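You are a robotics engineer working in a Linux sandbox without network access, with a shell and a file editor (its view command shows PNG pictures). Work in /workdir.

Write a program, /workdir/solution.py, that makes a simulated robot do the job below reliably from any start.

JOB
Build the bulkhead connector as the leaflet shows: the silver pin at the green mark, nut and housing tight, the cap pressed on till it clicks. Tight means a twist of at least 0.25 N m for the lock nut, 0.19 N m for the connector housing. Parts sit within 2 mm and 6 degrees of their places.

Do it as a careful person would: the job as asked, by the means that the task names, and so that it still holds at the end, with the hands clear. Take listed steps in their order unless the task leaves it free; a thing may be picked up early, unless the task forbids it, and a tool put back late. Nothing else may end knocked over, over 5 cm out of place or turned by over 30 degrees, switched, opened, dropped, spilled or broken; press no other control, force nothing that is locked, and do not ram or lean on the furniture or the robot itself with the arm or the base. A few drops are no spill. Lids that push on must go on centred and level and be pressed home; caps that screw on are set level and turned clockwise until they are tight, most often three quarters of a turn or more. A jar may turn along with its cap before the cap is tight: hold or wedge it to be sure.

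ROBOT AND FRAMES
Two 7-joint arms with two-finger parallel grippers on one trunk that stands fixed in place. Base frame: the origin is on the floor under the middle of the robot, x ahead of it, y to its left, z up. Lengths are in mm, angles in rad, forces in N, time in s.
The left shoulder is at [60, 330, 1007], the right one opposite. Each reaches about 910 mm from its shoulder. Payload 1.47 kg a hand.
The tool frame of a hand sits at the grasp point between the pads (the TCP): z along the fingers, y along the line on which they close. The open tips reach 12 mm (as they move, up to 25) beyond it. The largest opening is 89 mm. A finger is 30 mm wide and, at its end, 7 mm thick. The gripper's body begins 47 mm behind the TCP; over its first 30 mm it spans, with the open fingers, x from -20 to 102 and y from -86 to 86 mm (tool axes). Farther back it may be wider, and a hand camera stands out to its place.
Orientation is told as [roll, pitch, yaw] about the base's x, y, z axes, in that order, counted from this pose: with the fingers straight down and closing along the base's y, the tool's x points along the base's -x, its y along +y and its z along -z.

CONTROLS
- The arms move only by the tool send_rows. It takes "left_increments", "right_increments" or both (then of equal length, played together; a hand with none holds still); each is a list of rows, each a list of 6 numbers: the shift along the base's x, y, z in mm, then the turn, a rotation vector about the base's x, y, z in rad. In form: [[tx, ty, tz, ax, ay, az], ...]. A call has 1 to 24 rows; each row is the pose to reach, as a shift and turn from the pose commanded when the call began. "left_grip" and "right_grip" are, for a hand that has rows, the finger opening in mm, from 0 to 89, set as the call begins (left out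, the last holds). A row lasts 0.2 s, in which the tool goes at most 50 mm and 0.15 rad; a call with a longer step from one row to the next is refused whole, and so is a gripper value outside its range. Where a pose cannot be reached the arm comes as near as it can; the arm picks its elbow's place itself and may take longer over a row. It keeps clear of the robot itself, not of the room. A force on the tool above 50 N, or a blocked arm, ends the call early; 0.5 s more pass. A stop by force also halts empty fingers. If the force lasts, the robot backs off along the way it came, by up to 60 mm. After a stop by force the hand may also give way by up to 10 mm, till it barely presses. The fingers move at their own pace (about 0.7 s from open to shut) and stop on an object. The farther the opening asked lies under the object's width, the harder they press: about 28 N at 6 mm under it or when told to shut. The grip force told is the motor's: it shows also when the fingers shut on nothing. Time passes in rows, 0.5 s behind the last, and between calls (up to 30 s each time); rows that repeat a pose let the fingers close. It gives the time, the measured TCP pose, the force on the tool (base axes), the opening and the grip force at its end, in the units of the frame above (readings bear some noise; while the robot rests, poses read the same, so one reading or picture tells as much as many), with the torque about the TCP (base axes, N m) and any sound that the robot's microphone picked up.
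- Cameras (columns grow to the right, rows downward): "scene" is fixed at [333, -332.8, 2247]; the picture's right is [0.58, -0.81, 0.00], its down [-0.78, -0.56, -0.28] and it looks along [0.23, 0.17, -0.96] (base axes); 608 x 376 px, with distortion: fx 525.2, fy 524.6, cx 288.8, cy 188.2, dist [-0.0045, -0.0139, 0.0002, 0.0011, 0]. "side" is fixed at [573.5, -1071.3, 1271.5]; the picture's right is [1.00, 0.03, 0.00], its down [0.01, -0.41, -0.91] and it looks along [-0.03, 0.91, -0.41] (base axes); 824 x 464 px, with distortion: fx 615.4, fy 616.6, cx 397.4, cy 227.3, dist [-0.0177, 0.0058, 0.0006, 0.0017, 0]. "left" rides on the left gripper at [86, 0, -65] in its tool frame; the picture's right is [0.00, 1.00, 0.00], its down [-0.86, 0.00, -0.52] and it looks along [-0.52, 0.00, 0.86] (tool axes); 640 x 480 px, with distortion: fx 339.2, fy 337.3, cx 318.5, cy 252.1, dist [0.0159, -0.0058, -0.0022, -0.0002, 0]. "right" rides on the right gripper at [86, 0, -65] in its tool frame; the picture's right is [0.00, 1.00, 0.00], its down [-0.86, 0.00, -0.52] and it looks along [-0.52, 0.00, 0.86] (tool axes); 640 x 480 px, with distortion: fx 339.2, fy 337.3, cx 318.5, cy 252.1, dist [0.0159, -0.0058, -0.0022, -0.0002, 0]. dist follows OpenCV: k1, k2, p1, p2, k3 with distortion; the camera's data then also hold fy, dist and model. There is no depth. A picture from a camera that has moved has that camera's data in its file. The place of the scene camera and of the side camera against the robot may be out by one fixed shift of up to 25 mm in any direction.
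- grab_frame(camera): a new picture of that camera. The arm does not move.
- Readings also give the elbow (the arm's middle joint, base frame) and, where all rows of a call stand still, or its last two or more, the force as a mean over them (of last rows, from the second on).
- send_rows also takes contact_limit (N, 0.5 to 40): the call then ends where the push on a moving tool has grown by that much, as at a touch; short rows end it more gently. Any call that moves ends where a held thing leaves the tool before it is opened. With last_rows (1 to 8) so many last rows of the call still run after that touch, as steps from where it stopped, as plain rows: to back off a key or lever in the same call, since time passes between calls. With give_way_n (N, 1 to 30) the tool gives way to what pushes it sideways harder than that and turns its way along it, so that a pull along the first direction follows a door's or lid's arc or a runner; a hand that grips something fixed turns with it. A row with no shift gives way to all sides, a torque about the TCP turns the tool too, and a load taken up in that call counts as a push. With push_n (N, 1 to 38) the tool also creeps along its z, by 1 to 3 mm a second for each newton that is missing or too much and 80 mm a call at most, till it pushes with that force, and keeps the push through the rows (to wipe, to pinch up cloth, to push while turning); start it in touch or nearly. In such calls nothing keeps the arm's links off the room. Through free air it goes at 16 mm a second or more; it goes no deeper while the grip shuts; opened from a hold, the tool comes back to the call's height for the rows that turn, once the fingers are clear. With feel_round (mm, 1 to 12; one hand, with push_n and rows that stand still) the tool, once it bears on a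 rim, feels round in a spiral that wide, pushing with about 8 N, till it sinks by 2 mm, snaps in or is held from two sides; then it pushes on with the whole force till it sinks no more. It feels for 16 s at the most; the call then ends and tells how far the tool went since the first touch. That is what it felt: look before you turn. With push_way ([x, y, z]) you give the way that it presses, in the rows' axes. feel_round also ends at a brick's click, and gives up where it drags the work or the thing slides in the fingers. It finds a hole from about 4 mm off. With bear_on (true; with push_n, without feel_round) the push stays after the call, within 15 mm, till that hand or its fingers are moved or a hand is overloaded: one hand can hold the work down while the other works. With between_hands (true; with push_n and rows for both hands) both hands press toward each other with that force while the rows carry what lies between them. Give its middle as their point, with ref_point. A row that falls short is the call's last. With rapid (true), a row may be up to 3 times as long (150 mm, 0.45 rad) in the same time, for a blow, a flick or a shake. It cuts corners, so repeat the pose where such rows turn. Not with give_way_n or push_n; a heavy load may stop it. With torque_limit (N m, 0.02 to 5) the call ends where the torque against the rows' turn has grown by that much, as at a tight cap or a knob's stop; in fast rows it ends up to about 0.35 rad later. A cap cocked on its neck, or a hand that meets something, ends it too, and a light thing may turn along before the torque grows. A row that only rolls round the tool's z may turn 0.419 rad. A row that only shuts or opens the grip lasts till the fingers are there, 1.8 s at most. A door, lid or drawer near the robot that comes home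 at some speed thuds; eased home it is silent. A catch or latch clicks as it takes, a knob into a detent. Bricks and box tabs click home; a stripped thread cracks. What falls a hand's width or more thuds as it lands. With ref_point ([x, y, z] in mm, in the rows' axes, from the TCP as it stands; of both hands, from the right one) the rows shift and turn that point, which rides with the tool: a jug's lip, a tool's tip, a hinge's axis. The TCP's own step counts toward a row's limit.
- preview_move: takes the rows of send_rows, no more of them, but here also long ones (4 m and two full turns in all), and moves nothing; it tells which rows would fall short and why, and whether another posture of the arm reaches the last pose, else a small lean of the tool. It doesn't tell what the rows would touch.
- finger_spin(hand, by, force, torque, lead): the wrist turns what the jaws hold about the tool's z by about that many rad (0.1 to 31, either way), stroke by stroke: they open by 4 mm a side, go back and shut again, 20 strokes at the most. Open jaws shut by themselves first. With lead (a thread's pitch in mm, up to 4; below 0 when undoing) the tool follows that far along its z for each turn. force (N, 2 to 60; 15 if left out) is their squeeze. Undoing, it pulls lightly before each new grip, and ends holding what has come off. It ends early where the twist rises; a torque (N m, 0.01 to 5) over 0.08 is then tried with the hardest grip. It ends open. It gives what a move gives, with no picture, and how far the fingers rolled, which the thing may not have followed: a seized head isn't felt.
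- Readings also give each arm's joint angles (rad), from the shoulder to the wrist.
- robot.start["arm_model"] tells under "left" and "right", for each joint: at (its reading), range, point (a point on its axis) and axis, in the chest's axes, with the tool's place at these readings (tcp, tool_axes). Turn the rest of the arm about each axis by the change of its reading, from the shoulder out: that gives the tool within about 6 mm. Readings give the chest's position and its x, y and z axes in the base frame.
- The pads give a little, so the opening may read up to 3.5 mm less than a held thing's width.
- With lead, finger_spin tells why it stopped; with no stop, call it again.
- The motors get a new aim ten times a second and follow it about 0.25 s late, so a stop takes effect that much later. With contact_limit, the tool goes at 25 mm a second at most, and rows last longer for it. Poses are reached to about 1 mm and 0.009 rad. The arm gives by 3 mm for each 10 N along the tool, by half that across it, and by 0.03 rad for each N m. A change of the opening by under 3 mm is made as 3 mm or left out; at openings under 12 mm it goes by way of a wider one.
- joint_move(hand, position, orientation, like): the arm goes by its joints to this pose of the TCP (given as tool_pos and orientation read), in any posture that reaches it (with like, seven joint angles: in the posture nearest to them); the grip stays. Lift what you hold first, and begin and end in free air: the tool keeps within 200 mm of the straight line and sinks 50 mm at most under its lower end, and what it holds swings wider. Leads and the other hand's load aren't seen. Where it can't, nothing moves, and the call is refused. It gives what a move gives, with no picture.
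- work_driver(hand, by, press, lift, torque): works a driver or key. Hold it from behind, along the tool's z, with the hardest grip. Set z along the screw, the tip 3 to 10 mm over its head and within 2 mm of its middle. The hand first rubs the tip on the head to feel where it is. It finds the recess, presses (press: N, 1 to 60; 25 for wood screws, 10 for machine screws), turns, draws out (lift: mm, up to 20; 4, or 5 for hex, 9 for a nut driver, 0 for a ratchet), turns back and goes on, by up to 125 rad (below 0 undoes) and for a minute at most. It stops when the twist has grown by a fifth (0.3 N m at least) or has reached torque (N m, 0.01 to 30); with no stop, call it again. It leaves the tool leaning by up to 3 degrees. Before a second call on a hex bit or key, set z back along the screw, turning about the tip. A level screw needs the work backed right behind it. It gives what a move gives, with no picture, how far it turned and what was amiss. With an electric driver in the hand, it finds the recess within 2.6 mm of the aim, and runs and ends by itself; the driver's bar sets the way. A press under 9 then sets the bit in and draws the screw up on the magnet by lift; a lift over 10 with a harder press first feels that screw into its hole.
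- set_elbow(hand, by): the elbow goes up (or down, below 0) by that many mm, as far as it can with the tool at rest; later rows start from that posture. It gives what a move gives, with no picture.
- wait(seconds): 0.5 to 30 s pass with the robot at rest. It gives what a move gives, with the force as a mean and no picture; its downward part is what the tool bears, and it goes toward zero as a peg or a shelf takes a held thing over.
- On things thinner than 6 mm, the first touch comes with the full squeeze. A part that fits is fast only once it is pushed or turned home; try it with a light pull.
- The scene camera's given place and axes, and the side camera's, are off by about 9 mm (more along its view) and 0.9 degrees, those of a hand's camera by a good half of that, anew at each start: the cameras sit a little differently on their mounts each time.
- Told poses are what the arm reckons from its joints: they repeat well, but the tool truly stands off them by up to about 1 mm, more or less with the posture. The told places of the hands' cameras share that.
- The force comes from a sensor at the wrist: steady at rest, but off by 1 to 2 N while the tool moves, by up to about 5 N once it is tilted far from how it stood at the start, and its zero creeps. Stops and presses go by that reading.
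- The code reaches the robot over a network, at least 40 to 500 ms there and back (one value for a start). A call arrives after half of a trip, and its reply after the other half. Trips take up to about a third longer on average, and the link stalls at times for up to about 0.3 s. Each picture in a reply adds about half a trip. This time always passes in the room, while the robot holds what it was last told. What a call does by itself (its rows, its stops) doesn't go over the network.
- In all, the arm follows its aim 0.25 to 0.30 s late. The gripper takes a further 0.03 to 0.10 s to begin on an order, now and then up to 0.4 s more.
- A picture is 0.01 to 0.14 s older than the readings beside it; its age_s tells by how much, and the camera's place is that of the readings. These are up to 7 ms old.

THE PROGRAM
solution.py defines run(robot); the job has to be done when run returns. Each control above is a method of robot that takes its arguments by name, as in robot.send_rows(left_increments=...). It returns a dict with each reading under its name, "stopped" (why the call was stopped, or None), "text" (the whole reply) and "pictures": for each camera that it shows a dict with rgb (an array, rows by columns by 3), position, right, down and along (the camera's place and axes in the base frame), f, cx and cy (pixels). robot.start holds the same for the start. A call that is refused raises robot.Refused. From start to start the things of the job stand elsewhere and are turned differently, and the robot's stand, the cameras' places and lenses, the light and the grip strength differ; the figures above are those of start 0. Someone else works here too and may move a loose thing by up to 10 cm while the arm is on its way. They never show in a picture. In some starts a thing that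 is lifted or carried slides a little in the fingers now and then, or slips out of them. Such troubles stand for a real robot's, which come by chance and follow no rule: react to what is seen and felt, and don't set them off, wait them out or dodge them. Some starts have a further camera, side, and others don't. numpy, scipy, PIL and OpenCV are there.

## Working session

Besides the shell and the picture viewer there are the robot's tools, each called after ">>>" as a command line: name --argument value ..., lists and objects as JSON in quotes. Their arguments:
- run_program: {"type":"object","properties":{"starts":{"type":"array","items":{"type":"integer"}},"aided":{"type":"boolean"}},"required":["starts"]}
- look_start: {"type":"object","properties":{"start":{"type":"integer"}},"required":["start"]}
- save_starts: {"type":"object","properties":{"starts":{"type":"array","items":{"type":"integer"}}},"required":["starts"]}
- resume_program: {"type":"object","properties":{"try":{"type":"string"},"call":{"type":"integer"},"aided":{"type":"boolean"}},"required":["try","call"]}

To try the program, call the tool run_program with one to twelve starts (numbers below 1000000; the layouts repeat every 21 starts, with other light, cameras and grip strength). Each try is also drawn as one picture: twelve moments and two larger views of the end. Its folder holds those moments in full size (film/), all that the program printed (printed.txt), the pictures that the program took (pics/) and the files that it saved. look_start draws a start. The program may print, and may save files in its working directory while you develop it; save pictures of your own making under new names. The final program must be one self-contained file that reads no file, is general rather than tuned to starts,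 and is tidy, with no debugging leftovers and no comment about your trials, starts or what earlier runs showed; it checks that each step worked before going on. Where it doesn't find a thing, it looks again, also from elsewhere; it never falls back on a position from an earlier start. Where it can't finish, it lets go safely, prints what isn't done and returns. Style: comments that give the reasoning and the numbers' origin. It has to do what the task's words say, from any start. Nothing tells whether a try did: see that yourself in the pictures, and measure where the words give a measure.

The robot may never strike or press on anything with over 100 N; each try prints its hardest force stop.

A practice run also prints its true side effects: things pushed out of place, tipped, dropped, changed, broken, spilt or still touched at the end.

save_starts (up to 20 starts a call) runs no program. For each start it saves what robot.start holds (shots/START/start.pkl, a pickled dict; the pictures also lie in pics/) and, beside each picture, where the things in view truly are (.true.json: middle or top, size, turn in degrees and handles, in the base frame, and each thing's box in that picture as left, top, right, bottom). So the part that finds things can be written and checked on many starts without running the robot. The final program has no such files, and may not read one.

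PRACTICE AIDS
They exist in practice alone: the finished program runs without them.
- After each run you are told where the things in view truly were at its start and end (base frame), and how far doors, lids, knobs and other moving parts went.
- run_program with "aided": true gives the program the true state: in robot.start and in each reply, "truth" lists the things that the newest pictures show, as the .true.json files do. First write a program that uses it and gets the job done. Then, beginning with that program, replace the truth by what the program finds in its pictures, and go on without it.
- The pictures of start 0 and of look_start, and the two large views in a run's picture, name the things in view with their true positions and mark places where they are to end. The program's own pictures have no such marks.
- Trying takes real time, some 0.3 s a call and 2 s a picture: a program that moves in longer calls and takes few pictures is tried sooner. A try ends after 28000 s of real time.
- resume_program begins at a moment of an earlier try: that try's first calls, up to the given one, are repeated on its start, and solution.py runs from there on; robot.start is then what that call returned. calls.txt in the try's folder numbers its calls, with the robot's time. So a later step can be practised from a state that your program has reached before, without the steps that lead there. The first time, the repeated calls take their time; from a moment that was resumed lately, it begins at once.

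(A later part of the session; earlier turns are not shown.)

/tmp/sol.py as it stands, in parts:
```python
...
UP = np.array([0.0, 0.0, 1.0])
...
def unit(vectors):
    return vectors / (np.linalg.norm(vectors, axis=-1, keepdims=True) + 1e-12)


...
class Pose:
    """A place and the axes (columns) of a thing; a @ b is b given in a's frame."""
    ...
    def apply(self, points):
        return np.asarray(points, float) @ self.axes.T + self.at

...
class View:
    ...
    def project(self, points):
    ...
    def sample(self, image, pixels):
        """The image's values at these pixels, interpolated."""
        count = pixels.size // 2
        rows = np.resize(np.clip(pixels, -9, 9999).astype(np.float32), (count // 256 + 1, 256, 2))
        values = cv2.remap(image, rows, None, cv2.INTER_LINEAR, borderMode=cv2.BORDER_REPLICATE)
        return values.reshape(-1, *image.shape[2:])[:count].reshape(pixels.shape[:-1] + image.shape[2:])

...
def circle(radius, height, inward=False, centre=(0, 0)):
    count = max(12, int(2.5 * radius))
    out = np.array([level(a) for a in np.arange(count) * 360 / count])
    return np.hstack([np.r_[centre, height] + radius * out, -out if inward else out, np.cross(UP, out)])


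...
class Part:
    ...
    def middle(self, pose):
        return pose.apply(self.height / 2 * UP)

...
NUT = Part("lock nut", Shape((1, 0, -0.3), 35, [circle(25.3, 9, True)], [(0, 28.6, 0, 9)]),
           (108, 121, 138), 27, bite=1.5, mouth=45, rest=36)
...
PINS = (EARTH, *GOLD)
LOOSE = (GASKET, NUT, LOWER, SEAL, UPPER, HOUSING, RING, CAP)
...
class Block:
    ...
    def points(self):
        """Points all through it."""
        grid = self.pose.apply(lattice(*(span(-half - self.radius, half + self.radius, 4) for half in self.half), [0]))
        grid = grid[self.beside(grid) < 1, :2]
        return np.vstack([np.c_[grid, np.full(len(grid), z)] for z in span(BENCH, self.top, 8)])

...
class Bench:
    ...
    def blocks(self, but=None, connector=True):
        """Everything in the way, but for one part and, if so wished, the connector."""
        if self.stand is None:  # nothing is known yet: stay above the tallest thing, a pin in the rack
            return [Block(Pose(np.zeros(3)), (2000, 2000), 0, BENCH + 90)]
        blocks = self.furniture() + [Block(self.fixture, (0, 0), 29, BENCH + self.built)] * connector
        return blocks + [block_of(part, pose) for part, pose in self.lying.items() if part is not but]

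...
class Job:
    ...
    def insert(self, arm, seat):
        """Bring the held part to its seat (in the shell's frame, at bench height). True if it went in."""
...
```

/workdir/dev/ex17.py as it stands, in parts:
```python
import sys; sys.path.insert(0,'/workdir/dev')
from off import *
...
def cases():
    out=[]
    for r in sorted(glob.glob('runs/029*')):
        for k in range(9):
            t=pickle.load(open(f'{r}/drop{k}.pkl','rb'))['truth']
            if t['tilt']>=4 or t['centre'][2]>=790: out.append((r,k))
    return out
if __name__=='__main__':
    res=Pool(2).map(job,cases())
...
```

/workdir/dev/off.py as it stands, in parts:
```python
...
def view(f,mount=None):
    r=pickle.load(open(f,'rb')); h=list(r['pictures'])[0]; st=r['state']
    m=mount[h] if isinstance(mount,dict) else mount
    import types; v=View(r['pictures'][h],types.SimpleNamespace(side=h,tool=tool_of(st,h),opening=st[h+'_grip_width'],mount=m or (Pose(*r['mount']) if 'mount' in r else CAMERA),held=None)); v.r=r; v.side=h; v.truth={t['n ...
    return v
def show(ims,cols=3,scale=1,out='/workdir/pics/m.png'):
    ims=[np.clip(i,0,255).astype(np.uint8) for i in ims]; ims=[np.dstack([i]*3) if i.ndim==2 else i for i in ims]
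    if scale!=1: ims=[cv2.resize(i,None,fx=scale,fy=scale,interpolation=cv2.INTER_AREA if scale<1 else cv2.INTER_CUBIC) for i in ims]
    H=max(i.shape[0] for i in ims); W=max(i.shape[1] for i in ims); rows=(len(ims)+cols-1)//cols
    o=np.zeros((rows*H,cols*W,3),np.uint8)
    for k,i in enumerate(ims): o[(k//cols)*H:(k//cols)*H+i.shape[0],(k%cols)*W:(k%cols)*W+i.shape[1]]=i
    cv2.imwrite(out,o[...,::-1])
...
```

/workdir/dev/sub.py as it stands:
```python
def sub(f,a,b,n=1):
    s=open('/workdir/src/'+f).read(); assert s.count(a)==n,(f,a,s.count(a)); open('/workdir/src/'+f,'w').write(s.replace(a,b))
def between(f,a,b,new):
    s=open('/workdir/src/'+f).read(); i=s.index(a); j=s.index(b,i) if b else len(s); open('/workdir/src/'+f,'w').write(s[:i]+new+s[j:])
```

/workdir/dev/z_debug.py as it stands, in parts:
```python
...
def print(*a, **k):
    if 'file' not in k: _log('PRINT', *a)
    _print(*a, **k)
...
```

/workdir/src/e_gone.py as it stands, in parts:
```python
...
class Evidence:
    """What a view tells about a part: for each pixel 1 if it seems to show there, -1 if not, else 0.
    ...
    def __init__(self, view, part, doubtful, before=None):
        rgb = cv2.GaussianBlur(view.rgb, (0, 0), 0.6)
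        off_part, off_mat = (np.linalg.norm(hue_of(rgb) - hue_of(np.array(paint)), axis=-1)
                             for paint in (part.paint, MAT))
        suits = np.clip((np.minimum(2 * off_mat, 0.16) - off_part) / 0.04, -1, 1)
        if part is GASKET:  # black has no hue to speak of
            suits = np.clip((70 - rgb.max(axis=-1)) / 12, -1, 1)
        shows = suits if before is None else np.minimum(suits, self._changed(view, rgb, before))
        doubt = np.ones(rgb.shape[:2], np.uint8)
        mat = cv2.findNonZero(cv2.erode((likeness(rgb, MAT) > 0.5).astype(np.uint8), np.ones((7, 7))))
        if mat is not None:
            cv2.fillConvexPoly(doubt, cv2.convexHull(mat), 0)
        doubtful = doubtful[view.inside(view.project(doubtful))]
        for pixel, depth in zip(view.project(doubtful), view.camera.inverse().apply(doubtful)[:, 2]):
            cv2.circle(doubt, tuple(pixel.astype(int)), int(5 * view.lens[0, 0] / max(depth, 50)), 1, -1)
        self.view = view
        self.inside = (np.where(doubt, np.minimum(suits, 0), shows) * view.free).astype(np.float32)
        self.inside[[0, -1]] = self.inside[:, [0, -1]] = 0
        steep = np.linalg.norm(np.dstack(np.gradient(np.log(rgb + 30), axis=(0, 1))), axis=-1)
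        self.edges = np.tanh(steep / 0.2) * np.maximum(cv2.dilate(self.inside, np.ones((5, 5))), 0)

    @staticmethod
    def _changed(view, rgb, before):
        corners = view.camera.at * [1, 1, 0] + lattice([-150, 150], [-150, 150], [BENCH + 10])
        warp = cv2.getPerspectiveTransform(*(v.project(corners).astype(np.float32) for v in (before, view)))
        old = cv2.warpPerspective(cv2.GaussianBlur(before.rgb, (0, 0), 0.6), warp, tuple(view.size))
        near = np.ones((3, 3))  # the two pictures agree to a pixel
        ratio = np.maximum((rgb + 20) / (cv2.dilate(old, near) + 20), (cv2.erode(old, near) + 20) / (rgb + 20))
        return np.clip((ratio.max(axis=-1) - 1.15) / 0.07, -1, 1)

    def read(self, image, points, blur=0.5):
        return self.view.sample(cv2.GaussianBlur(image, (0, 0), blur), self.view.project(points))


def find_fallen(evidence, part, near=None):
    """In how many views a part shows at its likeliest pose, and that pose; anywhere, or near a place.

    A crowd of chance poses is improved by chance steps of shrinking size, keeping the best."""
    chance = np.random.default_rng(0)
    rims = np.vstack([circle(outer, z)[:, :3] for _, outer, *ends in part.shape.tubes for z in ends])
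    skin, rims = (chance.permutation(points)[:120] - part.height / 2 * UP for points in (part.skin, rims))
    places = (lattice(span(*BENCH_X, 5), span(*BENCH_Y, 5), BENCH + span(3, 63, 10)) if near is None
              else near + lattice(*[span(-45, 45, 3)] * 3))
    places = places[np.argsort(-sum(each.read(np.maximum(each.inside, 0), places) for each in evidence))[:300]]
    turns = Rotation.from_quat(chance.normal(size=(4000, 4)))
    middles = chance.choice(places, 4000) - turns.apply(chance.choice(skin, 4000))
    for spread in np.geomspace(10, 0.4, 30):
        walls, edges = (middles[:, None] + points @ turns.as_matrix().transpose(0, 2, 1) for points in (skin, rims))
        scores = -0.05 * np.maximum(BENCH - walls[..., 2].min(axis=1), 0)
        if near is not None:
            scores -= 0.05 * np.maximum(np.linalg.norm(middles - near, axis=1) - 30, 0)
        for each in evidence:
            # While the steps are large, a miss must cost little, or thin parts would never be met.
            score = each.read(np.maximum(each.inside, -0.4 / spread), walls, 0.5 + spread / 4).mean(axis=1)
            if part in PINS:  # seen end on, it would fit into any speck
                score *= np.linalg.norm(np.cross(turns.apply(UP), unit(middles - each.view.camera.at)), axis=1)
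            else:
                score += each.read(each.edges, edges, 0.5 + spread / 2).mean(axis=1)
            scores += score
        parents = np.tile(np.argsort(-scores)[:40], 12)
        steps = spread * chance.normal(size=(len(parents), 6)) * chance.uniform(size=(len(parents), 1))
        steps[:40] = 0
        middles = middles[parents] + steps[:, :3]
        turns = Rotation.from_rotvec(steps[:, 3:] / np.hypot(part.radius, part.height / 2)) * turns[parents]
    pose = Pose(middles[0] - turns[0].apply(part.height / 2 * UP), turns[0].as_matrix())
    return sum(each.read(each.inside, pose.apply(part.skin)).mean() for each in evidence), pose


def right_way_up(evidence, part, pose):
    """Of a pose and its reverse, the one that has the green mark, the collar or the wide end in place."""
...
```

View /workdir/pics/m.png

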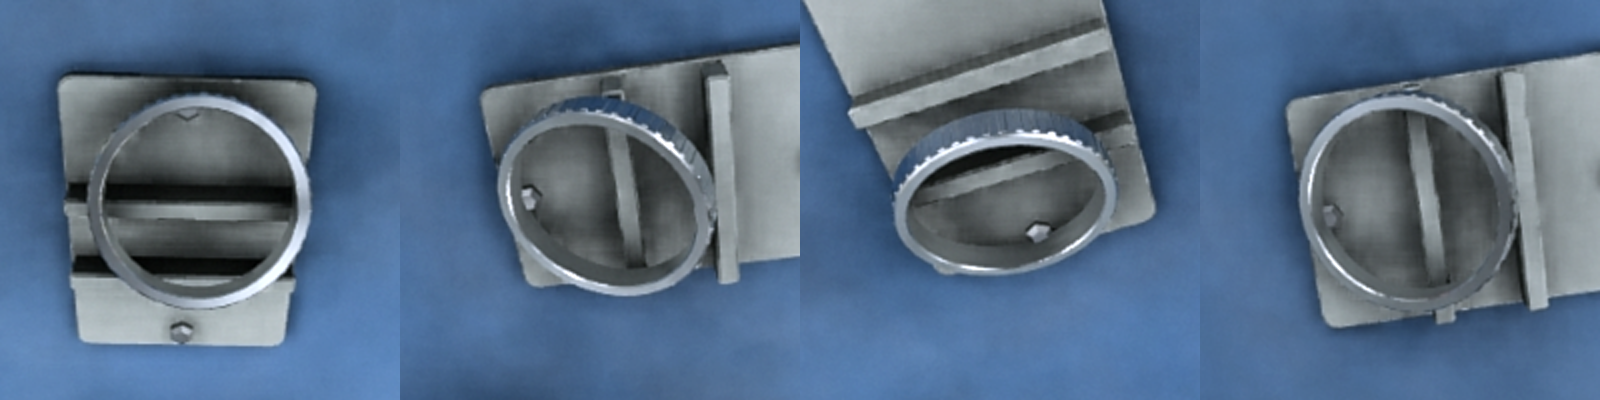

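```bash
cd /workdir; cp src/e_gone.py old/e_gone_039.py; python - <<'E'
import sys; sys.path.insert(0,'dev')
from sub import *
between('e_gone.py','        steep = np.linalg.norm','    @staticmethod','''        # Edges, as complex numbers at twice their angle so that their sign does not matter.
        down, right = np.gradient(np.log(rgb + 30), axis=(0, 1))
        grain = ((right + 1j * down) ** 2).sum(axis=-1)
        grain *= np.where(doubt, 1, cv2.dilate(shows, np.ones((7, 7))) > 0) * view.free / (np.abs(grain) + 0.1 ** 2)
        self.grain = np.dstack([grain.real, grain.imag]).astype(np.float32)

''')
sub('e_gone.py','''        return self.view.sample(cv2.GaussianBlur(image, (0, 0), blur), self.view.project(points))
''','''        return self.view.sample(cv2.GaussianBlur(image, (0, 0), blur), self.view.project(points))

    def outlined(self, points, tangents, blur=0.7):
        """From -1 to 1: how far the picture's edges run along these tangents rather than across."""
        along = unit(self.view.project(points + tangents) - self.view.project(points)) @ [1, 1j]
        return -np.real((self.read(self.grain, points, blur) @ [1, -1j]) * along ** 2).mean(axis=-1)
''')
between('e_gone.py','    rims = np.vstack([circle(outer, z)','    places = (lattice','''    rims = [circle(radius, z) for *radii, low, high in part.shape.tubes for radius in radii if radius
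            for z in (low, high)]
    rims = chance.permutation(np.vstack([*rims, *(() if part.period else part.shape.marks)]))[:120]
    skin, edge = (points - part.height / 2 * UP for points in (chance.permutation(part.skin)[:120], rims[:, :3]))
''')
between('e_gone.py','        walls, edges = (middles','        scores = -0.05','''        axes = turns.as_matrix().transpose(0, 2, 1)
        walls, edges = middles[:, None] + skin @ axes, middles[:, None] + edge @ axes
''')
sub('e_gone.py','''                score += each.read(each.edges, edges, 0.5 + spread / 2).mean(axis=1)
''','''                score += (1 + spread / 3) * each.outlined(edges, rims[:, 6:] @ axes, 0.5 + spread / 2)
''')
sub('e_gone.py','''    return sum(each.read(each.inside, pose.apply(part.skin)).mean() for each in evidence), pose
''','''    return sum(each.read(each.inside, pose.apply(part.skin)).mean()
               + (part not in PINS) * each.outlined(pose.apply(rims[:, :3]), rims[:, 6:] @ pose.axes.T)
               for each in evidence), pose
''')
sub('e_gone.py','''            suits = np.clip((70 - rgb.max(axis=-1)) / 12, -1, 1)
''','''            suits = np.clip((70 - rgb.max(axis=-1)) / 12, -1, 1)
        if part is NUT:  # it mirrors the mat
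            suits = np.maximum(suits, 0.1 * np.sign(0.05 - off_mat))
''')
s=open('dev/ex17.py').read()
s=s.replace("if t['tilt']>=4 or t['centre'][2]>=790: out.append((r,k))","if 'pin' not in t['name'] and t['centre'][2]>700: out.append((r,k))")
s=s.replace("    show([i","    0 and show([i")
open('dev/ex18.py','w').write(s)
E
cat > dev/ex19.py <<'E'
import sys; sys.path.insert(0,'/workdir/dev')
from off import *
def bench_of(v):
    b=Bench.__new__(Bench); B=v.r['bench']; b.fixture,b.shell,b.rack=(Pose(*B[n]) for n in('fixture','shell','rack')); b.stand=Pose(*v.r['stand']); b.built=v.r['built']
    P={p.name:p for p in LOOSE+PINS}; b.lying={replace(P[n]):Pose(a,x) for n,a,x in v.r['lying'][:-1]}; return b
if __name__=='__main__':
  vs=[view(f) for f in sorted(glob.glob('runs/039_start36/v*.pkl'))[-4:]]; b=bench_of(vs[0])
  doubt=np.vstack([x.points() for x in b.blocks()]); ev=[Evidence(v,NUT,doubt) for v in vs]
  for near in ([668,236,745],[660,250,765],[680,225,750],[660,130,750],[600,200,750],[665,50,780],[665,-100,770]):
    t0=time.time(); s,p=find_fallen(ev,NUT,np.array(near,float)); print(near,'%.2f'%s,NUT.middle(p),p.tilt,'%.1fs'%(time.time()-t0))
E
python dev/ex19.py; time python dev/ex18.py
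```

```text
[668, 236, 745] 2.26 [668.41 238.42 757.51] 20.288031403288965 2.2s
[660, 250, 765] 2.23 [668.42 238.46 757.38] 20.237782667218852 2.2s
[680, 225, 750] 2.26 [668.39 238.48 757.56] 20.04872346885014 2.0s
[660, 130, 750] 1.67 [672.95 130.89 768.47] 54.98886124987992 2.0s
[600, 200, 750] 1.06 [627.14 207.51 768.56] 93.3750984976035 2.1s
[665, 50, 780] 0.99 [666.85  74.7  756.63] 149.27622241971903 2.1s
[665, -100, 770] 0.53 [ 660.22 -106.31  758.19] 163.52365755869027 2.0s
start0 1 lower  tilt 90 | 1.49 [-6.9  1.9 13.3] tilt  64 h  180 | 6.00 [ 0.3 -0.7  0.3] tilt  90 h -119 | 2.3 3.2s
start0 3 housin tilt 0 | 2.58 [ 2.1 -0.   0.1] tilt   2 h -175 | 6.52 [-0.2 -0.2  0.2] tilt   1 h   47 | 2.2 3.6s
start0 5 gasket tilt 25 | 4.23 [ 0.7 -0.5 -0.9] tilt  25 h   98 | 7.41 [ 0.1 -0.7 -1.1] tilt  24 h   98 | 2.4 3.6s
start0 7 upper  tilt 0 | 1.73 [-0.3 -0.8  0.1] tilt   2 h    8 | 6.44 [-0.8 -0.6  0.4] tilt   1 h  -54 | 2.4 3.5s
start1 1 lower  tilt 0 | -0.61 [-108.   156.    28.2] tilt  40 h   85 | -0.73 [-110.1  144.8   10. ] tilt  43 h   87 | 2.1 3.5s
start1 3 housin tilt 0 | 2.70 [ 0.3 -0.7  0.4] tilt   2 h  121 | 7.34 [-0.3 -0.8 -0.2] tilt   1 h   87 | 2.3 3.8s
start1 5 gasket tilt 5 | 3.72 [-0.2 -1.  -0.5] tilt   6 h -119 | 6.84 [-0.1 -0.7  0.1] tilt   7 h -123 | 2.3 3.8s
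start1 7 coding tilt 0 | 1.91 [ 0.6 -0.3  0.1] tilt   3 h  127 | 6.15 [-0.5 -0.6 -0.8] tilt   1 h  107 | 2.3 3.5s
start12 1 lower  tilt 90 | 4.14 [1.8 0.4 0.8] tilt  90 h  -97 | 8.25 [ 1.2 -0.1  0.6] tilt  89 h   84 | 2.1 3.4s
start12 3 housin tilt 32 | 2.45 [-0.4  0.3 -0.4] tilt  36 h    0 | 5.83 [0.1 0.2 0.5] tilt  32 h   -2 | 2.1 3.7s
start12 5 gasket tilt 0 | 1.40 [ 0.5  0.6 -1.7] tilt   1 h  163 | 2.93 [ 0.1  0.4 -0.6] tilt   2 h  -86 | 2.4 3.8s
start12 7 upper  tilt 0 | 0.98 [ 1.  -0.5  0.9] tilt   4 h   41 | 5.53 [ 0.3 -0.4  0.2] tilt   1 h  -58 | 2.2 3.6s
start4 1 lower  tilt 90 | 4.19 [ 0.3 -0.5  0.2] tilt  93 h  146 | 8.52 [ 0.2 -0.4 -0.6] tilt  91 h  146 | 2.1 3.5s
start4 3 housin tilt 0 | 2.53 [ 0.3 -0.7  0.4] tilt   1 h -166 | 6.83 [-0.5 -0.3  0.1] tilt   1 h  -41 | 2.2 3.7s
start4 5 gasket tilt 37 | 3.73 [ 0.6 -1.5 -1.6] tilt  37 h   93 | 6.34 [ 0.4 -1.8 -0.3] tilt  37 h   91 | 2.3 3.6s
start4 7 upper  tilt 0 | 4.00 [ 1.4 -0.1  1.4] tilt   1 h   53 | 8.01 [ 1.2 -0.7  0.8] tilt   1 h   15 | 2.2 3.9s
start8 1 lower  tilt 90 | -0.22 [42.7 54.1 56.1] tilt 116 h    0 | -0.17 [12.5 51.9 64.9] tilt  64 h -180 | 2.0 3.4s
start8 3 housin tilt 0 | 1.25 [160.6 -25.   46.4] tilt 128 h  179 | 2.09 [154.4 -40.9  46. ] tilt  48 h   -5 | 2.2 3.7s
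start8 5 gasket tilt 0 | 1.41 [ 1.   1.4 -0.8] tilt   4 h  180 | 3.13 [ 0.6  1.5 -0.5] tilt   1 h -112 | 2.4 3.7s
start8 7 seal d tilt 0 | 2.82 [0.6 1.3 1.5] tilt   4 h  168 | 6.89 [-0.1  1.3  0.7] tilt   4 h  148 | 1.9 3.2s
real	1m4.868s
user	1m52.112s
sys	0m5.025s
```

```bash
cd /workdir; wc -l src/*; cat src/a_base.py src/b_view.py
```

```text
  143 src/a_base.py
   82 src/b_view.py
  141 src/c_fit.py
  116 src/d_things.py
  114 src/e_find.py
  110 src/e_gone.py
  135 src/f_arm.py
  149 src/g_plan.py
  288 src/h_bench.py
  367 src/i_job.py
   22 src/j_run.py
 1667 total
import contextlib
import copy
import functools
import itertools
from dataclasses import dataclass, field, replace

import cv2
import numpy as np
from scipy import ndimage
from scipy.optimize import least_squares
from scipy.spatial.transform import Rotation

# ---------------------------------------------------------------------------------------------
# Geometry helpers. Lengths are in mm; headings, leans and yaws are in degrees.
# ---------------------------------------------------------------------------------------------

UP = np.array([0.0, 0.0, 1.0])


def rot(vector):
    return Rotation.from_rotvec(vector).as_matrix()


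def rotvec(matrix):
    return Rotation.from_matrix(matrix).as_rotvec()


def spin(angle):
    """The turn by so many degrees about the vertical."""
    cos, sin = np.cos(np.radians(angle)), np.sin(np.radians(angle))
    return np.array([[cos, -sin, 0], [sin, cos, 0], [0, 0, 1]])


def level(heading):
    """The horizontal unit vector that points to this heading."""
    return spin(heading)[:, 0]


def heading_of(vector):
    return np.degrees(np.arctan2(vector[1], vector[0]))


def wrap(angle, period=360.0):
    return (angle + period / 2) % period - period / 2


def unit(vectors):
    return vectors / (np.linalg.norm(vectors, axis=-1, keepdims=True) + 1e-12)


def span(low, high, step):
    """Evenly spaced values from low to high, both included, at most a step apart."""
    return np.linspace(low, high, int(np.ceil((high - low) / step - 1e-9)) + 1)


def lattice(xs, ys, zs):
    return np.array(list(itertools.product(xs, ys, zs)), float)


@dataclass
class Pose:
    """A place and the axes (columns) of a thing; a @ b is b given in a's frame."""
    at: np.ndarray
    axes: np.ndarray = field(default_factory=lambda: np.eye(3))

    def __matmul__(self, other):
        return Pose(self.apply(other.at), self.axes @ other.axes)

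    def apply(self, points):
        return np.asarray(points, float) @ self.axes.T + self.at

    def inverse(self):
        return Pose(-self.at @ self.axes, self.axes.T)

    def shifted(self, by):
        return Pose(self.at + by, self.axes)

    def swing_to(self, other):
        """The turn to another pose apart from the change of yaw, as a rotation vector."""
        return rotvec(spin(-other.yaw) @ other.axes @ self.axes.T @ spin(self.yaw))

    def toward(self, other, share):
        """Part of the way to another pose; the yaw never passes 180, where the wrist has its stop."""
        axes = rot(share * self.swing_to(other)) @ spin(-self.yaw) @ self.axes
        return Pose(self.at + share * (other.at - self.at), spin(self.yaw + share * (other.yaw - self.yaw)) @ axes)

    def distance_to(self, other):
        return np.linalg.norm(other.at - self.at)

    def angle_to(self, other):
        return np.degrees(np.linalg.norm(rotvec(other.axes @ self.axes.T)))

    @property
    def yaw(self):
        return heading_of(self.axes[:, 0])

    @property
    def tilt(self):
        return np.degrees(np.arccos(np.clip(self.axes[2, 2], -1, 1)))


# ---------------------------------------------------------------------------------------------
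# The hand
# ---------------------------------------------------------------------------------------------

WIDE_OPEN = 89.0
PAD = 15.0  # half the width of a finger
# The hand camera in the tool frame (right, down, along), as the robot's description gives it.
CAMERA = Pose(np.array([86.0, 0.0, -65.0]), rot([0, -0.543, 0]) @ spin(90))
# A finger's thickness and half width at some distances behind its tip, read off the hand
# camera's pictures; the last row is the knuckle, which makes the stated 86 mm when wide open.
FINGER = np.array([[0, 7, 15], [14, 7, 15], [15, 13, 15], [36, 15, 16], [60, 41, 20]], float)


def hand_axes(heading, lean):
    """Tool axes with the camera toward the heading and the fingers leaning that way."""
    cos, sin = np.cos(np.radians(lean)), np.sin(np.radians(lean))
    return spin(heading) @ np.array([[cos, 0, sin], [0, -1, 0], [sin, 0, -cos]])


def tip_reach(opening):
    """How far the tips stand out beyond the TCP: they swing on 55 mm links from 12 to 25 mm."""
    return np.sqrt(55.0 ** 2 - (opening / 2 - 8.94) ** 2) - 30.04


def finger_points(opening, side, step=6.0):
    """Points on the edges and the outer face of one finger, in the tool frame."""
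    points = []
    for back in span(0, FINGER[-1, 0], step):
        thick, half = (np.interp(back, FINGER[:, 0], FINGER[:, k]) for k in (1, 2))
        points.append(lattice(span(-half, half, step), side * (opening / 2 + span(0, thick, 8)),
                              [tip_reach(opening) - back]))
    return np.vstack(points)


@functools.lru_cache(maxsize=None)
def hand_points(opening):
    """Points on fingers, knuckles, camera and wrist, in the tool frame."""
    knuckle = max(opening / 2 + 41, 60)
    wrist = [48 * level(a) - z * UP for a in range(0, 360, 15) for z in span(80, 260, 15)]
    return np.vstack([finger_points(opening, 1), finger_points(opening, -1),
                      lattice([-20, 0, 20], span(-knuckle, knuckle, 10), [-47, -62, -77]),
                      lattice(span(20, 102, 10), span(-30, 30, 10), [-47, -90]), wrist])


# ---------------------------------------------------------------------------------------------
# Pictures
# ---------------------------------------------------------------------------------------------

MAT = np.array([80.0, 115.0, 160.0])  # every picture is rescaled so that the mat has this colour


class View:
    """A hand camera's picture, with the pose of the tool that took it."""

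    def __init__(self, picture, arm):
        self.arm, self.tool, self.opening = arm, arm.tool, arm.opening
        self.lens = np.array([[picture["f"], 0, picture["cx"]],
                              [0, picture.get("fy", picture["f"]), picture["cy"]], [0, 0, 1]])
        self.distortion = np.array(picture.get("dist", np.zeros(5)), float)
        rgb = np.asarray(picture["rgb"], np.float32)
        red, green, blue = np.moveaxis(cv2.blur(rgb, (5, 5))[::4, ::4], 2, 0)
        bluish = (blue > 1.3 * red) & (blue > 1.1 * green) & (green > 1.1 * red) & (blue > 50)
        mat = np.median(rgb[::4, ::4][bluish], axis=0) if bluish.mean() > 0.03 else MAT
        self.rgb = rgb * (MAT / mat).astype(np.float32)
        self.size = np.array(rgb.shape[1::-1])
        self.free = self._not_fingers()

    @property
    def camera(self):
        return self.tool @ self.arm.mount

    def _not_fingers(self):
        free = np.ones(self.rgb.shape[:2], np.uint8)
        for side in (1, -1):
            points = finger_points(self.opening, side)
            backs = tip_reach(self.opening) - points[:, 2]
            for back in range(0, 60, 6):
                self._blank(free, self.tool.apply(points[np.abs(backs - back - 3) < 4]))
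        return cv2.erode(free, np.ones((3, 3), np.uint8))

    def _blank(self, free, points):
        cv2.fillConvexPoly(free, cv2.convexHull(np.round(self.project(points)).astype(np.int32)), 0)

    def without(self, *clouds):
        """The same picture, leaving out what these clouds of points hide."""
        view = copy.copy(self)
        view.free = self.free.copy()
        for points in clouds:
            self._blank(view.free, points)
        return view

    def project(self, points):
        camera = self.camera
        local = (points - camera.at) @ camera.axes
        depth = np.maximum(local[..., 2], 1.0)
        x, y = local[..., 0] / depth, local[..., 1] / depth
        k1, k2, p1, p2, k3 = self.distortion
        r2 = np.minimum(x * x + y * y, 2.5)  # the lens model only holds inside the picture
        bulge = 1 + r2 * (k1 + r2 * (k2 + r2 * k3))
        xd = x * bulge + 2 * p1 * x * y + p2 * (r2 + 2 * x * x)
        yd = y * bulge + p1 * (r2 + 2 * y * y) + 2 * p2 * x * y
        return np.stack([xd, yd], -1) * np.diag(self.lens)[:2] + self.lens[:2, 2]

    def inside(self, pixels, margin=3):
        return np.all((pixels > margin) & (pixels < self.size - 1 - margin), axis=-1)

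    def sample(self, image, pixels):
        """The image's values at these pixels, interpolated."""
        count = pixels.size // 2
        rows = np.resize(np.clip(pixels, -9, 9999).astype(np.float32), (count // 256 + 1, 256, 2))
        values = cv2.remap(image, rows, None, cv2.INTER_LINEAR, borderMode=cv2.BORDER_REPLICATE)
        return values.reshape(-1, *image.shape[2:])[:count].reshape(pixels.shape[:-1] + image.shape[2:])

    def shows(self, points):
        """Which points lie in the picture and clear of the fingers."""
        pixels = self.project(points)
        return self.inside(pixels) & (self.sample(self.free, pixels) > 0)

    def colours(self, points):
        return self.sample(self.rgb, self.project(points))

    def shade(self, weights, blur):
        """The picture as one weighted sum of red, green and blue."""
        return cv2.GaussianBlur(self.rgb @ np.array(weights, np.float32), (0, 0), blur)
```

```bash
cd /workdir; cat src/c_fit.py src/d_things.py
```

```text
# ---------------------------------------------------------------------------------------------
# Fitting known shapes to pictures
# ---------------------------------------------------------------------------------------------
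# An edge is an array with one row per sample: its place, the direction across the edge (from
# the side where the shape's shade is high to the side where it is low) and the direction along it.

def circle(radius, height, inward=False, centre=(0, 0)):
    count = max(12, int(2.5 * radius))
    out = np.array([level(a) for a in np.arange(count) * 360 / count])
    return np.hstack([np.r_[centre, height] + radius * out, -out if inward else out, np.cross(UP, out)])


def line(start, end, across, step=2.5):
    start, end = np.array(start, float), np.array(end, float)
    return np.array([np.r_[start + share * (end - start), across, unit(end - start)]
                     for share in span(0, 1, step / np.linalg.norm(end - start))])


def rectangle(half_x, half_y, height, inward=False, corner=6.0):
    """Four sides without their rounded corners."""
    sides = []
    for heading, out, half in zip((0, 90, 180, 270), [half_x, half_y] * 2, [half_y, half_x] * 2):
        middle, reach = out * level(heading) + height * UP, (half - corner) * level(heading + 90)
        sides.append(line(middle - reach, middle + reach, level(heading + 180 * inward)))
    return np.vstack(sides)


@dataclass
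class Shape:
    """How a thing looks, in its own frame."""
    shade: tuple  # weights of red, green and blue that make it stand out
    contrast: float  # the usual fall of that shade across its edges
    marks: list = ()  # edges on its upper faces
    tubes: list = ()  # (inner radius, outer radius, low, high): these give its silhouette
    flat: float = np.inf  # a key flat cuts it off this far toward -y

    def edges(self, eye):
        """The edges that can be seen from this place."""
        found = [edge[~self._hidden(edge, eye, False)] for edge in self.marks]
        for inner, outer, low, high in self.tubes:
            rims = [circle(outer, z) for z in (low, high)]
            rims += [circle(inner, z, inward=True) for z in (low, high) if inner]
            if np.hypot(*eye[:2]) > outer:
                turn = np.degrees(np.arccos(outer / np.hypot(*eye[:2])))
                rims += [line(outer * out + low * UP, outer * out + high * UP, out)
                         for out in (level(heading_of(eye) + turn), level(heading_of(eye) - turn))]
            found += [edge[~self._hidden(edge, eye, True)] for edge in rims]
        found = np.vstack(found)
        return found[found[:, 1] > -self.flat]

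    def _hidden(self, edge, eye, backed):
        """Where the thing itself lies in front of the edge's outer side or, if backed, behind it."""
        points = edge[:, :3] + 0.2 * edge[:, 3:6] + (0 if backed else 1.1) * UP  # marks may be sunk
        hidden = np.zeros(len(points), bool)
        for inner, outer, low, high in self.tubes:
            share = (span(low, high, 0.5)[:, None] - points[:, 2]) / (eye[2] - points[:, 2] + 1e-9)
            radii = np.linalg.norm(points[:, :2] + share[..., None] * (eye - points)[:, :2], axis=-1)
            hidden |= np.any((radii > inner) & (radii < outer) & (backed | (share > 0)), axis=0)
        return hidden


def seen_edges(view, shape, pose):
    edges = shape.edges(pose.inverse().apply(view.camera.at))
    return edges[view.shows(pose.apply(edges[:, :3]))] if len(edges) else edges


def best_pose(view, shape, poses, width=1.2):
    """Of poses near the first, the one at which the shade falls across most of the edges."""
    edges = seen_edges(view, shape, poses[0])
    if len(edges) < 10:
        return poses[0]
    image = view.shade(shape.shade, 1.0)
    ats, axes = np.array([p.at for p in poses]), np.array([p.axes for p in poses])
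    high, low = (view.sample(image, view.project(
        ats[:, None] + (edges[:, :3] + side * width * edges[:, 3:6]) @ axes.transpose(0, 2, 1)))
        for side in (-1, 1))
    return poses[np.argmax(np.tanh((high - low) / shape.contrast).mean(axis=1))]


class Trace:
    """Where a shape's edges really run in one picture, sought within reach pixels of a pose."""

    def __init__(self, view, shape, pose, reach):
        edges = seen_edges(view, shape, pose)
        self.view, self.expected = view, len(edges)
        if not len(edges):
            self.points, self.pixels, self.normals = np.zeros((0, 3)), np.zeros((0, 2)), np.zeros((0, 2))
            return
        pixels, across, along = (view.project(pose.apply(edges[:, :3] + nudge))
                                 for nudge in (0, 0.1 * edges[:, 3:6], 0.1 * edges[:, 6:]))
        normals = unit(along - pixels)[:, ::-1] * [1, -1]
        normals *= np.sign(np.sum(normals * (across - pixels), axis=1, keepdims=True))
        steps = span(-reach - 2, reach + 2, 0.25)
        profile = view.sample(view.shade(shape.shade, 0.7), pixels[:, None] + steps[:, None] * normals[:, None])
        fall, steps = profile[:, :-8] - profile[:, 8:], steps[4:-4]
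        peak = np.argmax(fall, axis=1)
        height = fall.max(axis=1)
        weight = np.maximum(fall - 0.6 * height[:, None], 0) * (np.abs(steps - steps[peak, None]) < 1.6)
        offset = weight @ steps / (weight.sum(axis=1) + 1e-9)
        good = (height > 0.25 * shape.contrast) & (np.abs(steps[peak]) <= reach)
        self.points, self.normals = edges[good, :3], normals[good]
        self.pixels = (pixels + offset[:, None] * normals)[good]

    def misses(self, pose):
        """How many pixels each traced point lies off the shape's edge at this pose."""
        return np.sum((self.view.project(pose.apply(self.points)) - self.pixels) * self.normals, axis=1)

    def support(self, pose):
        """The share of the expected edge points that the picture bears out."""
        return np.sum(np.abs(self.misses(pose)) < 1.0) / max(self.expected, 20)


def adjust(misses, slack, start):
    """The values, each held near zero by its slack, that make the misses (pixels) least."""
    slack = np.array(slack, float)

    def residuals(scaled):
        # Stray edges must not pull: a miss counts less and less beyond half a pixel.
        off = misses(scaled * slack) / 0.5
        return np.r_[np.sign(off) * np.sqrt(np.log1p(off ** 2)), scaled]

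    return least_squares(residuals, start / slack, x_scale="jac", max_nfev=25).x * slack


def nudged(pose, change, frame=np.eye(3), pivot=np.zeros(3)):
    """The pose shifted (mm) and turned (degrees) about a point of its own, along a frame's axes."""
    axes = rot(frame @ np.radians(change[3:])) @ pose.axes
    return Pose(pose.apply(pivot) + frame @ change[:3] - axes @ pivot, axes)


def fit(views, shape, pose, slack, frame=np.eye(3), pivot=np.zeros(3), reaches=(4, 2, 1.5)):
    """The pose refined on the pictures' edges, and its support."""
    start, change = pose, np.zeros(6)
    for reach in reaches:
        traces = [Trace(view, shape, pose, reach) for view in views]
        change = adjust(lambda values: np.concatenate(
            [trace.misses(nudged(start, values, frame, pivot)) for trace in traces]), slack, change)
        pose = nudged(start, change, frame, pivot)
    return pose, np.mean([trace.support(pose) for trace in traces])


# ---------------------------------------------------------------------------------------------
# The things of the job. Sizes and colours were measured in close pictures, heights by touch.
# A thing's frame has its origin in the middle of its underside.
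# ---------------------------------------------------------------------------------------------

BENCH = 740.0
BENCH_X, BENCH_Y = (480, 1020), (-660, 620)  # the part of the bench that is searched
PITCH_CIRCLE = 12.4  # radius on which the six pins stand
KEY = -90.0  # heading of the green mark in the fixture's frame when the two key flats meet
THREAD = 2.0  # pitch of the barrel's thread

# The fixture's frame has x pointing away from the barrel's key flat, which faces the robot.
PLATE = Shape((0, 0, 1), 80, [rectangle(44, 44, 23.6), rectangle(32.35, 32.35, 23.6, inward=True)])
FLANGE = Shape((0, 1, 0), 50, [circle(2.0, 24, True, corner[:2])
                               for corner in lattice([-25.8, 25.8], [-25.8, 25.8], [0])])
SLOTS = lattice([-20, 20], [-36, 0, 36], [4])  # where the pins' feet stand in the rack
RACK_TOP = 29.0
RACK = Shape((1, 0, -0.3), 50,
             [rectangle(38, 54, RACK_TOP)] + [circle(3.7, RACK_TOP, True, slot[:2]) for slot in SLOTS])


def six_holes(radius, height):
    return [circle(radius, height, True, PITCH_CIRCLE * level(a)[:2]) for a in range(0, 360, 60)]


@dataclass(eq=False)
class Part:
    """A loose part. Heights are those of its underside above the bench."""
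    name: str
    shape: Shape
    paint: tuple  # colour of its top face
    face: float  # a radius at which the top face shows that colour all round
    bite: float  # how far above its underside the fingers' lowest corner grips it
    mouth: float  # height at which it meets what it goes onto or into
    rest: float  # height at which it then comes to rest
    start: float = 0.0  # height at which it lies ready
    period: float = 0.0  # it fits again when turned by this much; 0 if the turn does not matter
    floor: float = 0.0  # the fingers must stay above this height while they set it in
    pinch: float = 0.0  # thickness of its wall or shaft, if it is held by that
    squeeze: float = 7.0  # how far under its width the fingers are told to shut; 6 gives full force

    @property
    def radius(self):
        return max(tube[1] for tube in self.shape.tubes)

    @property
    def height(self):
        return max(tube[3] for tube in self.shape.tubes)

    @property
    def width(self):
        return self.pinch or 2 * self.radius

    def cloud(self):
        """Points all over its outside."""
        return np.vstack([circle(outer, z)[::3, :3] for _, outer, low, high in self.shape.tubes
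                          for z in span(low, high, 15)])

    def skin(self):
        """Points close together on its outer wall."""
        return np.vstack([circle(outer, z)[:, :3] for _, outer, low, high in self.shape.tubes
                          for z in span(low + 0.5, high - 0.5, 2.5)])

    def middle(self, pose):
        return pose.apply(self.height / 2 * UP)

    def bottom(self, pose):
        return pose.apply(self.cloud)[:, 2].min()

    def top(self, pose):
        return pose.apply(self.cloud)[:, 2].max()

    def resting(self, spot, axes):
        """The pose with these axes in which it just touches the mat, its middle over a spot."""
        pose = Pose(spot - self.height / 2 * axes[:, 2], axes)
        return pose.shifted((BENCH - self.bottom(pose)) * UP)

    def upended(self, pose):
        return pose @ Pose(self.height * UP, np.diag([1.0, -1.0, -1.0]))


def pin_shape(length):
    """The flat end of a pin and the cone on its collar mirror the ceiling light."""
    return Shape((0.5, 0.5, 0), 90, [circle(1.7, length)],
                 [(0, 2.75, 0, 47), (0, 4.3, 47, 49), (0, 2.75, 49, length - 1)])


GASKET = Part("gasket", Shape((-0.5, -0.5, 0), 60, [], [(25, 29.1, 0, 4)]),
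              (29, 34, 40), 27, bite=0.3, mouth=45, rest=24, start=14, floor=45.5, pinch=4)
NUT = Part("lock nut", Shape((1, 0, -0.3), 35, [circle(25.3, 9, True)], [(0, 28.6, 0, 9)]),
           (108, 121, 138), 27, bite=1.5, mouth=45, rest=36)
LOWER = Part("lower insert", Shape((0, 1, 0), 80, six_holes(3.0, 30), [(0, 21.1, 0, 31)], flat=18.5),
             (218, 233, 236), 4, bite=18, mouth=45, rest=24, period=360, floor=46)
EARTH = Part("silver pin", pin_shape(86), (150, 160, 180), 0, bite=55, mouth=55, rest=7, floor=95, pinch=5.5)
GOLD = [replace(EARTH, name="gold pin", shape=pin_shape(83), paint=(115, 92, 38)) for _ in range(5)]
SEAL = Part("seal disc", Shape((1, 0, -0.6), 100, six_holes(4.5, 9), [(0, 20.75, 0, 9)]),
            (205, 112, 45), 4, bite=1.5, mouth=93, rest=55, period=60, squeeze=4)
UPPER = Part("upper insert", Shape((-0.5, -0.5, 1), 60, six_holes(3.25, 14),
                                   [(0, 20.8, 0, 10), (0, 17.3, 10, 14)]),
             (47, 93, 212), 4, bite=1.5, mouth=93, rest=64, period=60)
HOUSING = Part("housing", Shape((0.5, 0.5, -0.7), 40, [circle(23.85, 60), circle(21.7, 60, True)],
                                [(0, 27.9, 0, 36), (0, 23.7, 36, 60)]),
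               (92, 105, 76), 22.7, bite=15, mouth=93, rest=44)
RING = Part("coding ring", Shape((1, -1, 0), 90, [circle(24.15, 10, True)], [(0, 27.6, 0, 10)]),
            (150, 49, 55), 25.8, bite=1.5, mouth=98, rest=74)
CAP = Part("cap", Shape((0.5, 0.5, -1), 120, [], [(0, 27.55, 0, 15)]),
           (210, 210, 62), 15, bite=2.5, mouth=98, rest=89)
PINS = (EARTH, *GOLD)
LOOSE = (GASKET, NUT, LOWER, SEAL, UPPER, HOUSING, RING, CAP)
WHITE_PLATE = (195, 203, 215)
GREY_RACK = (165, 175, 182)
GREENNESS = (-0.5, 1, -0.5)
```

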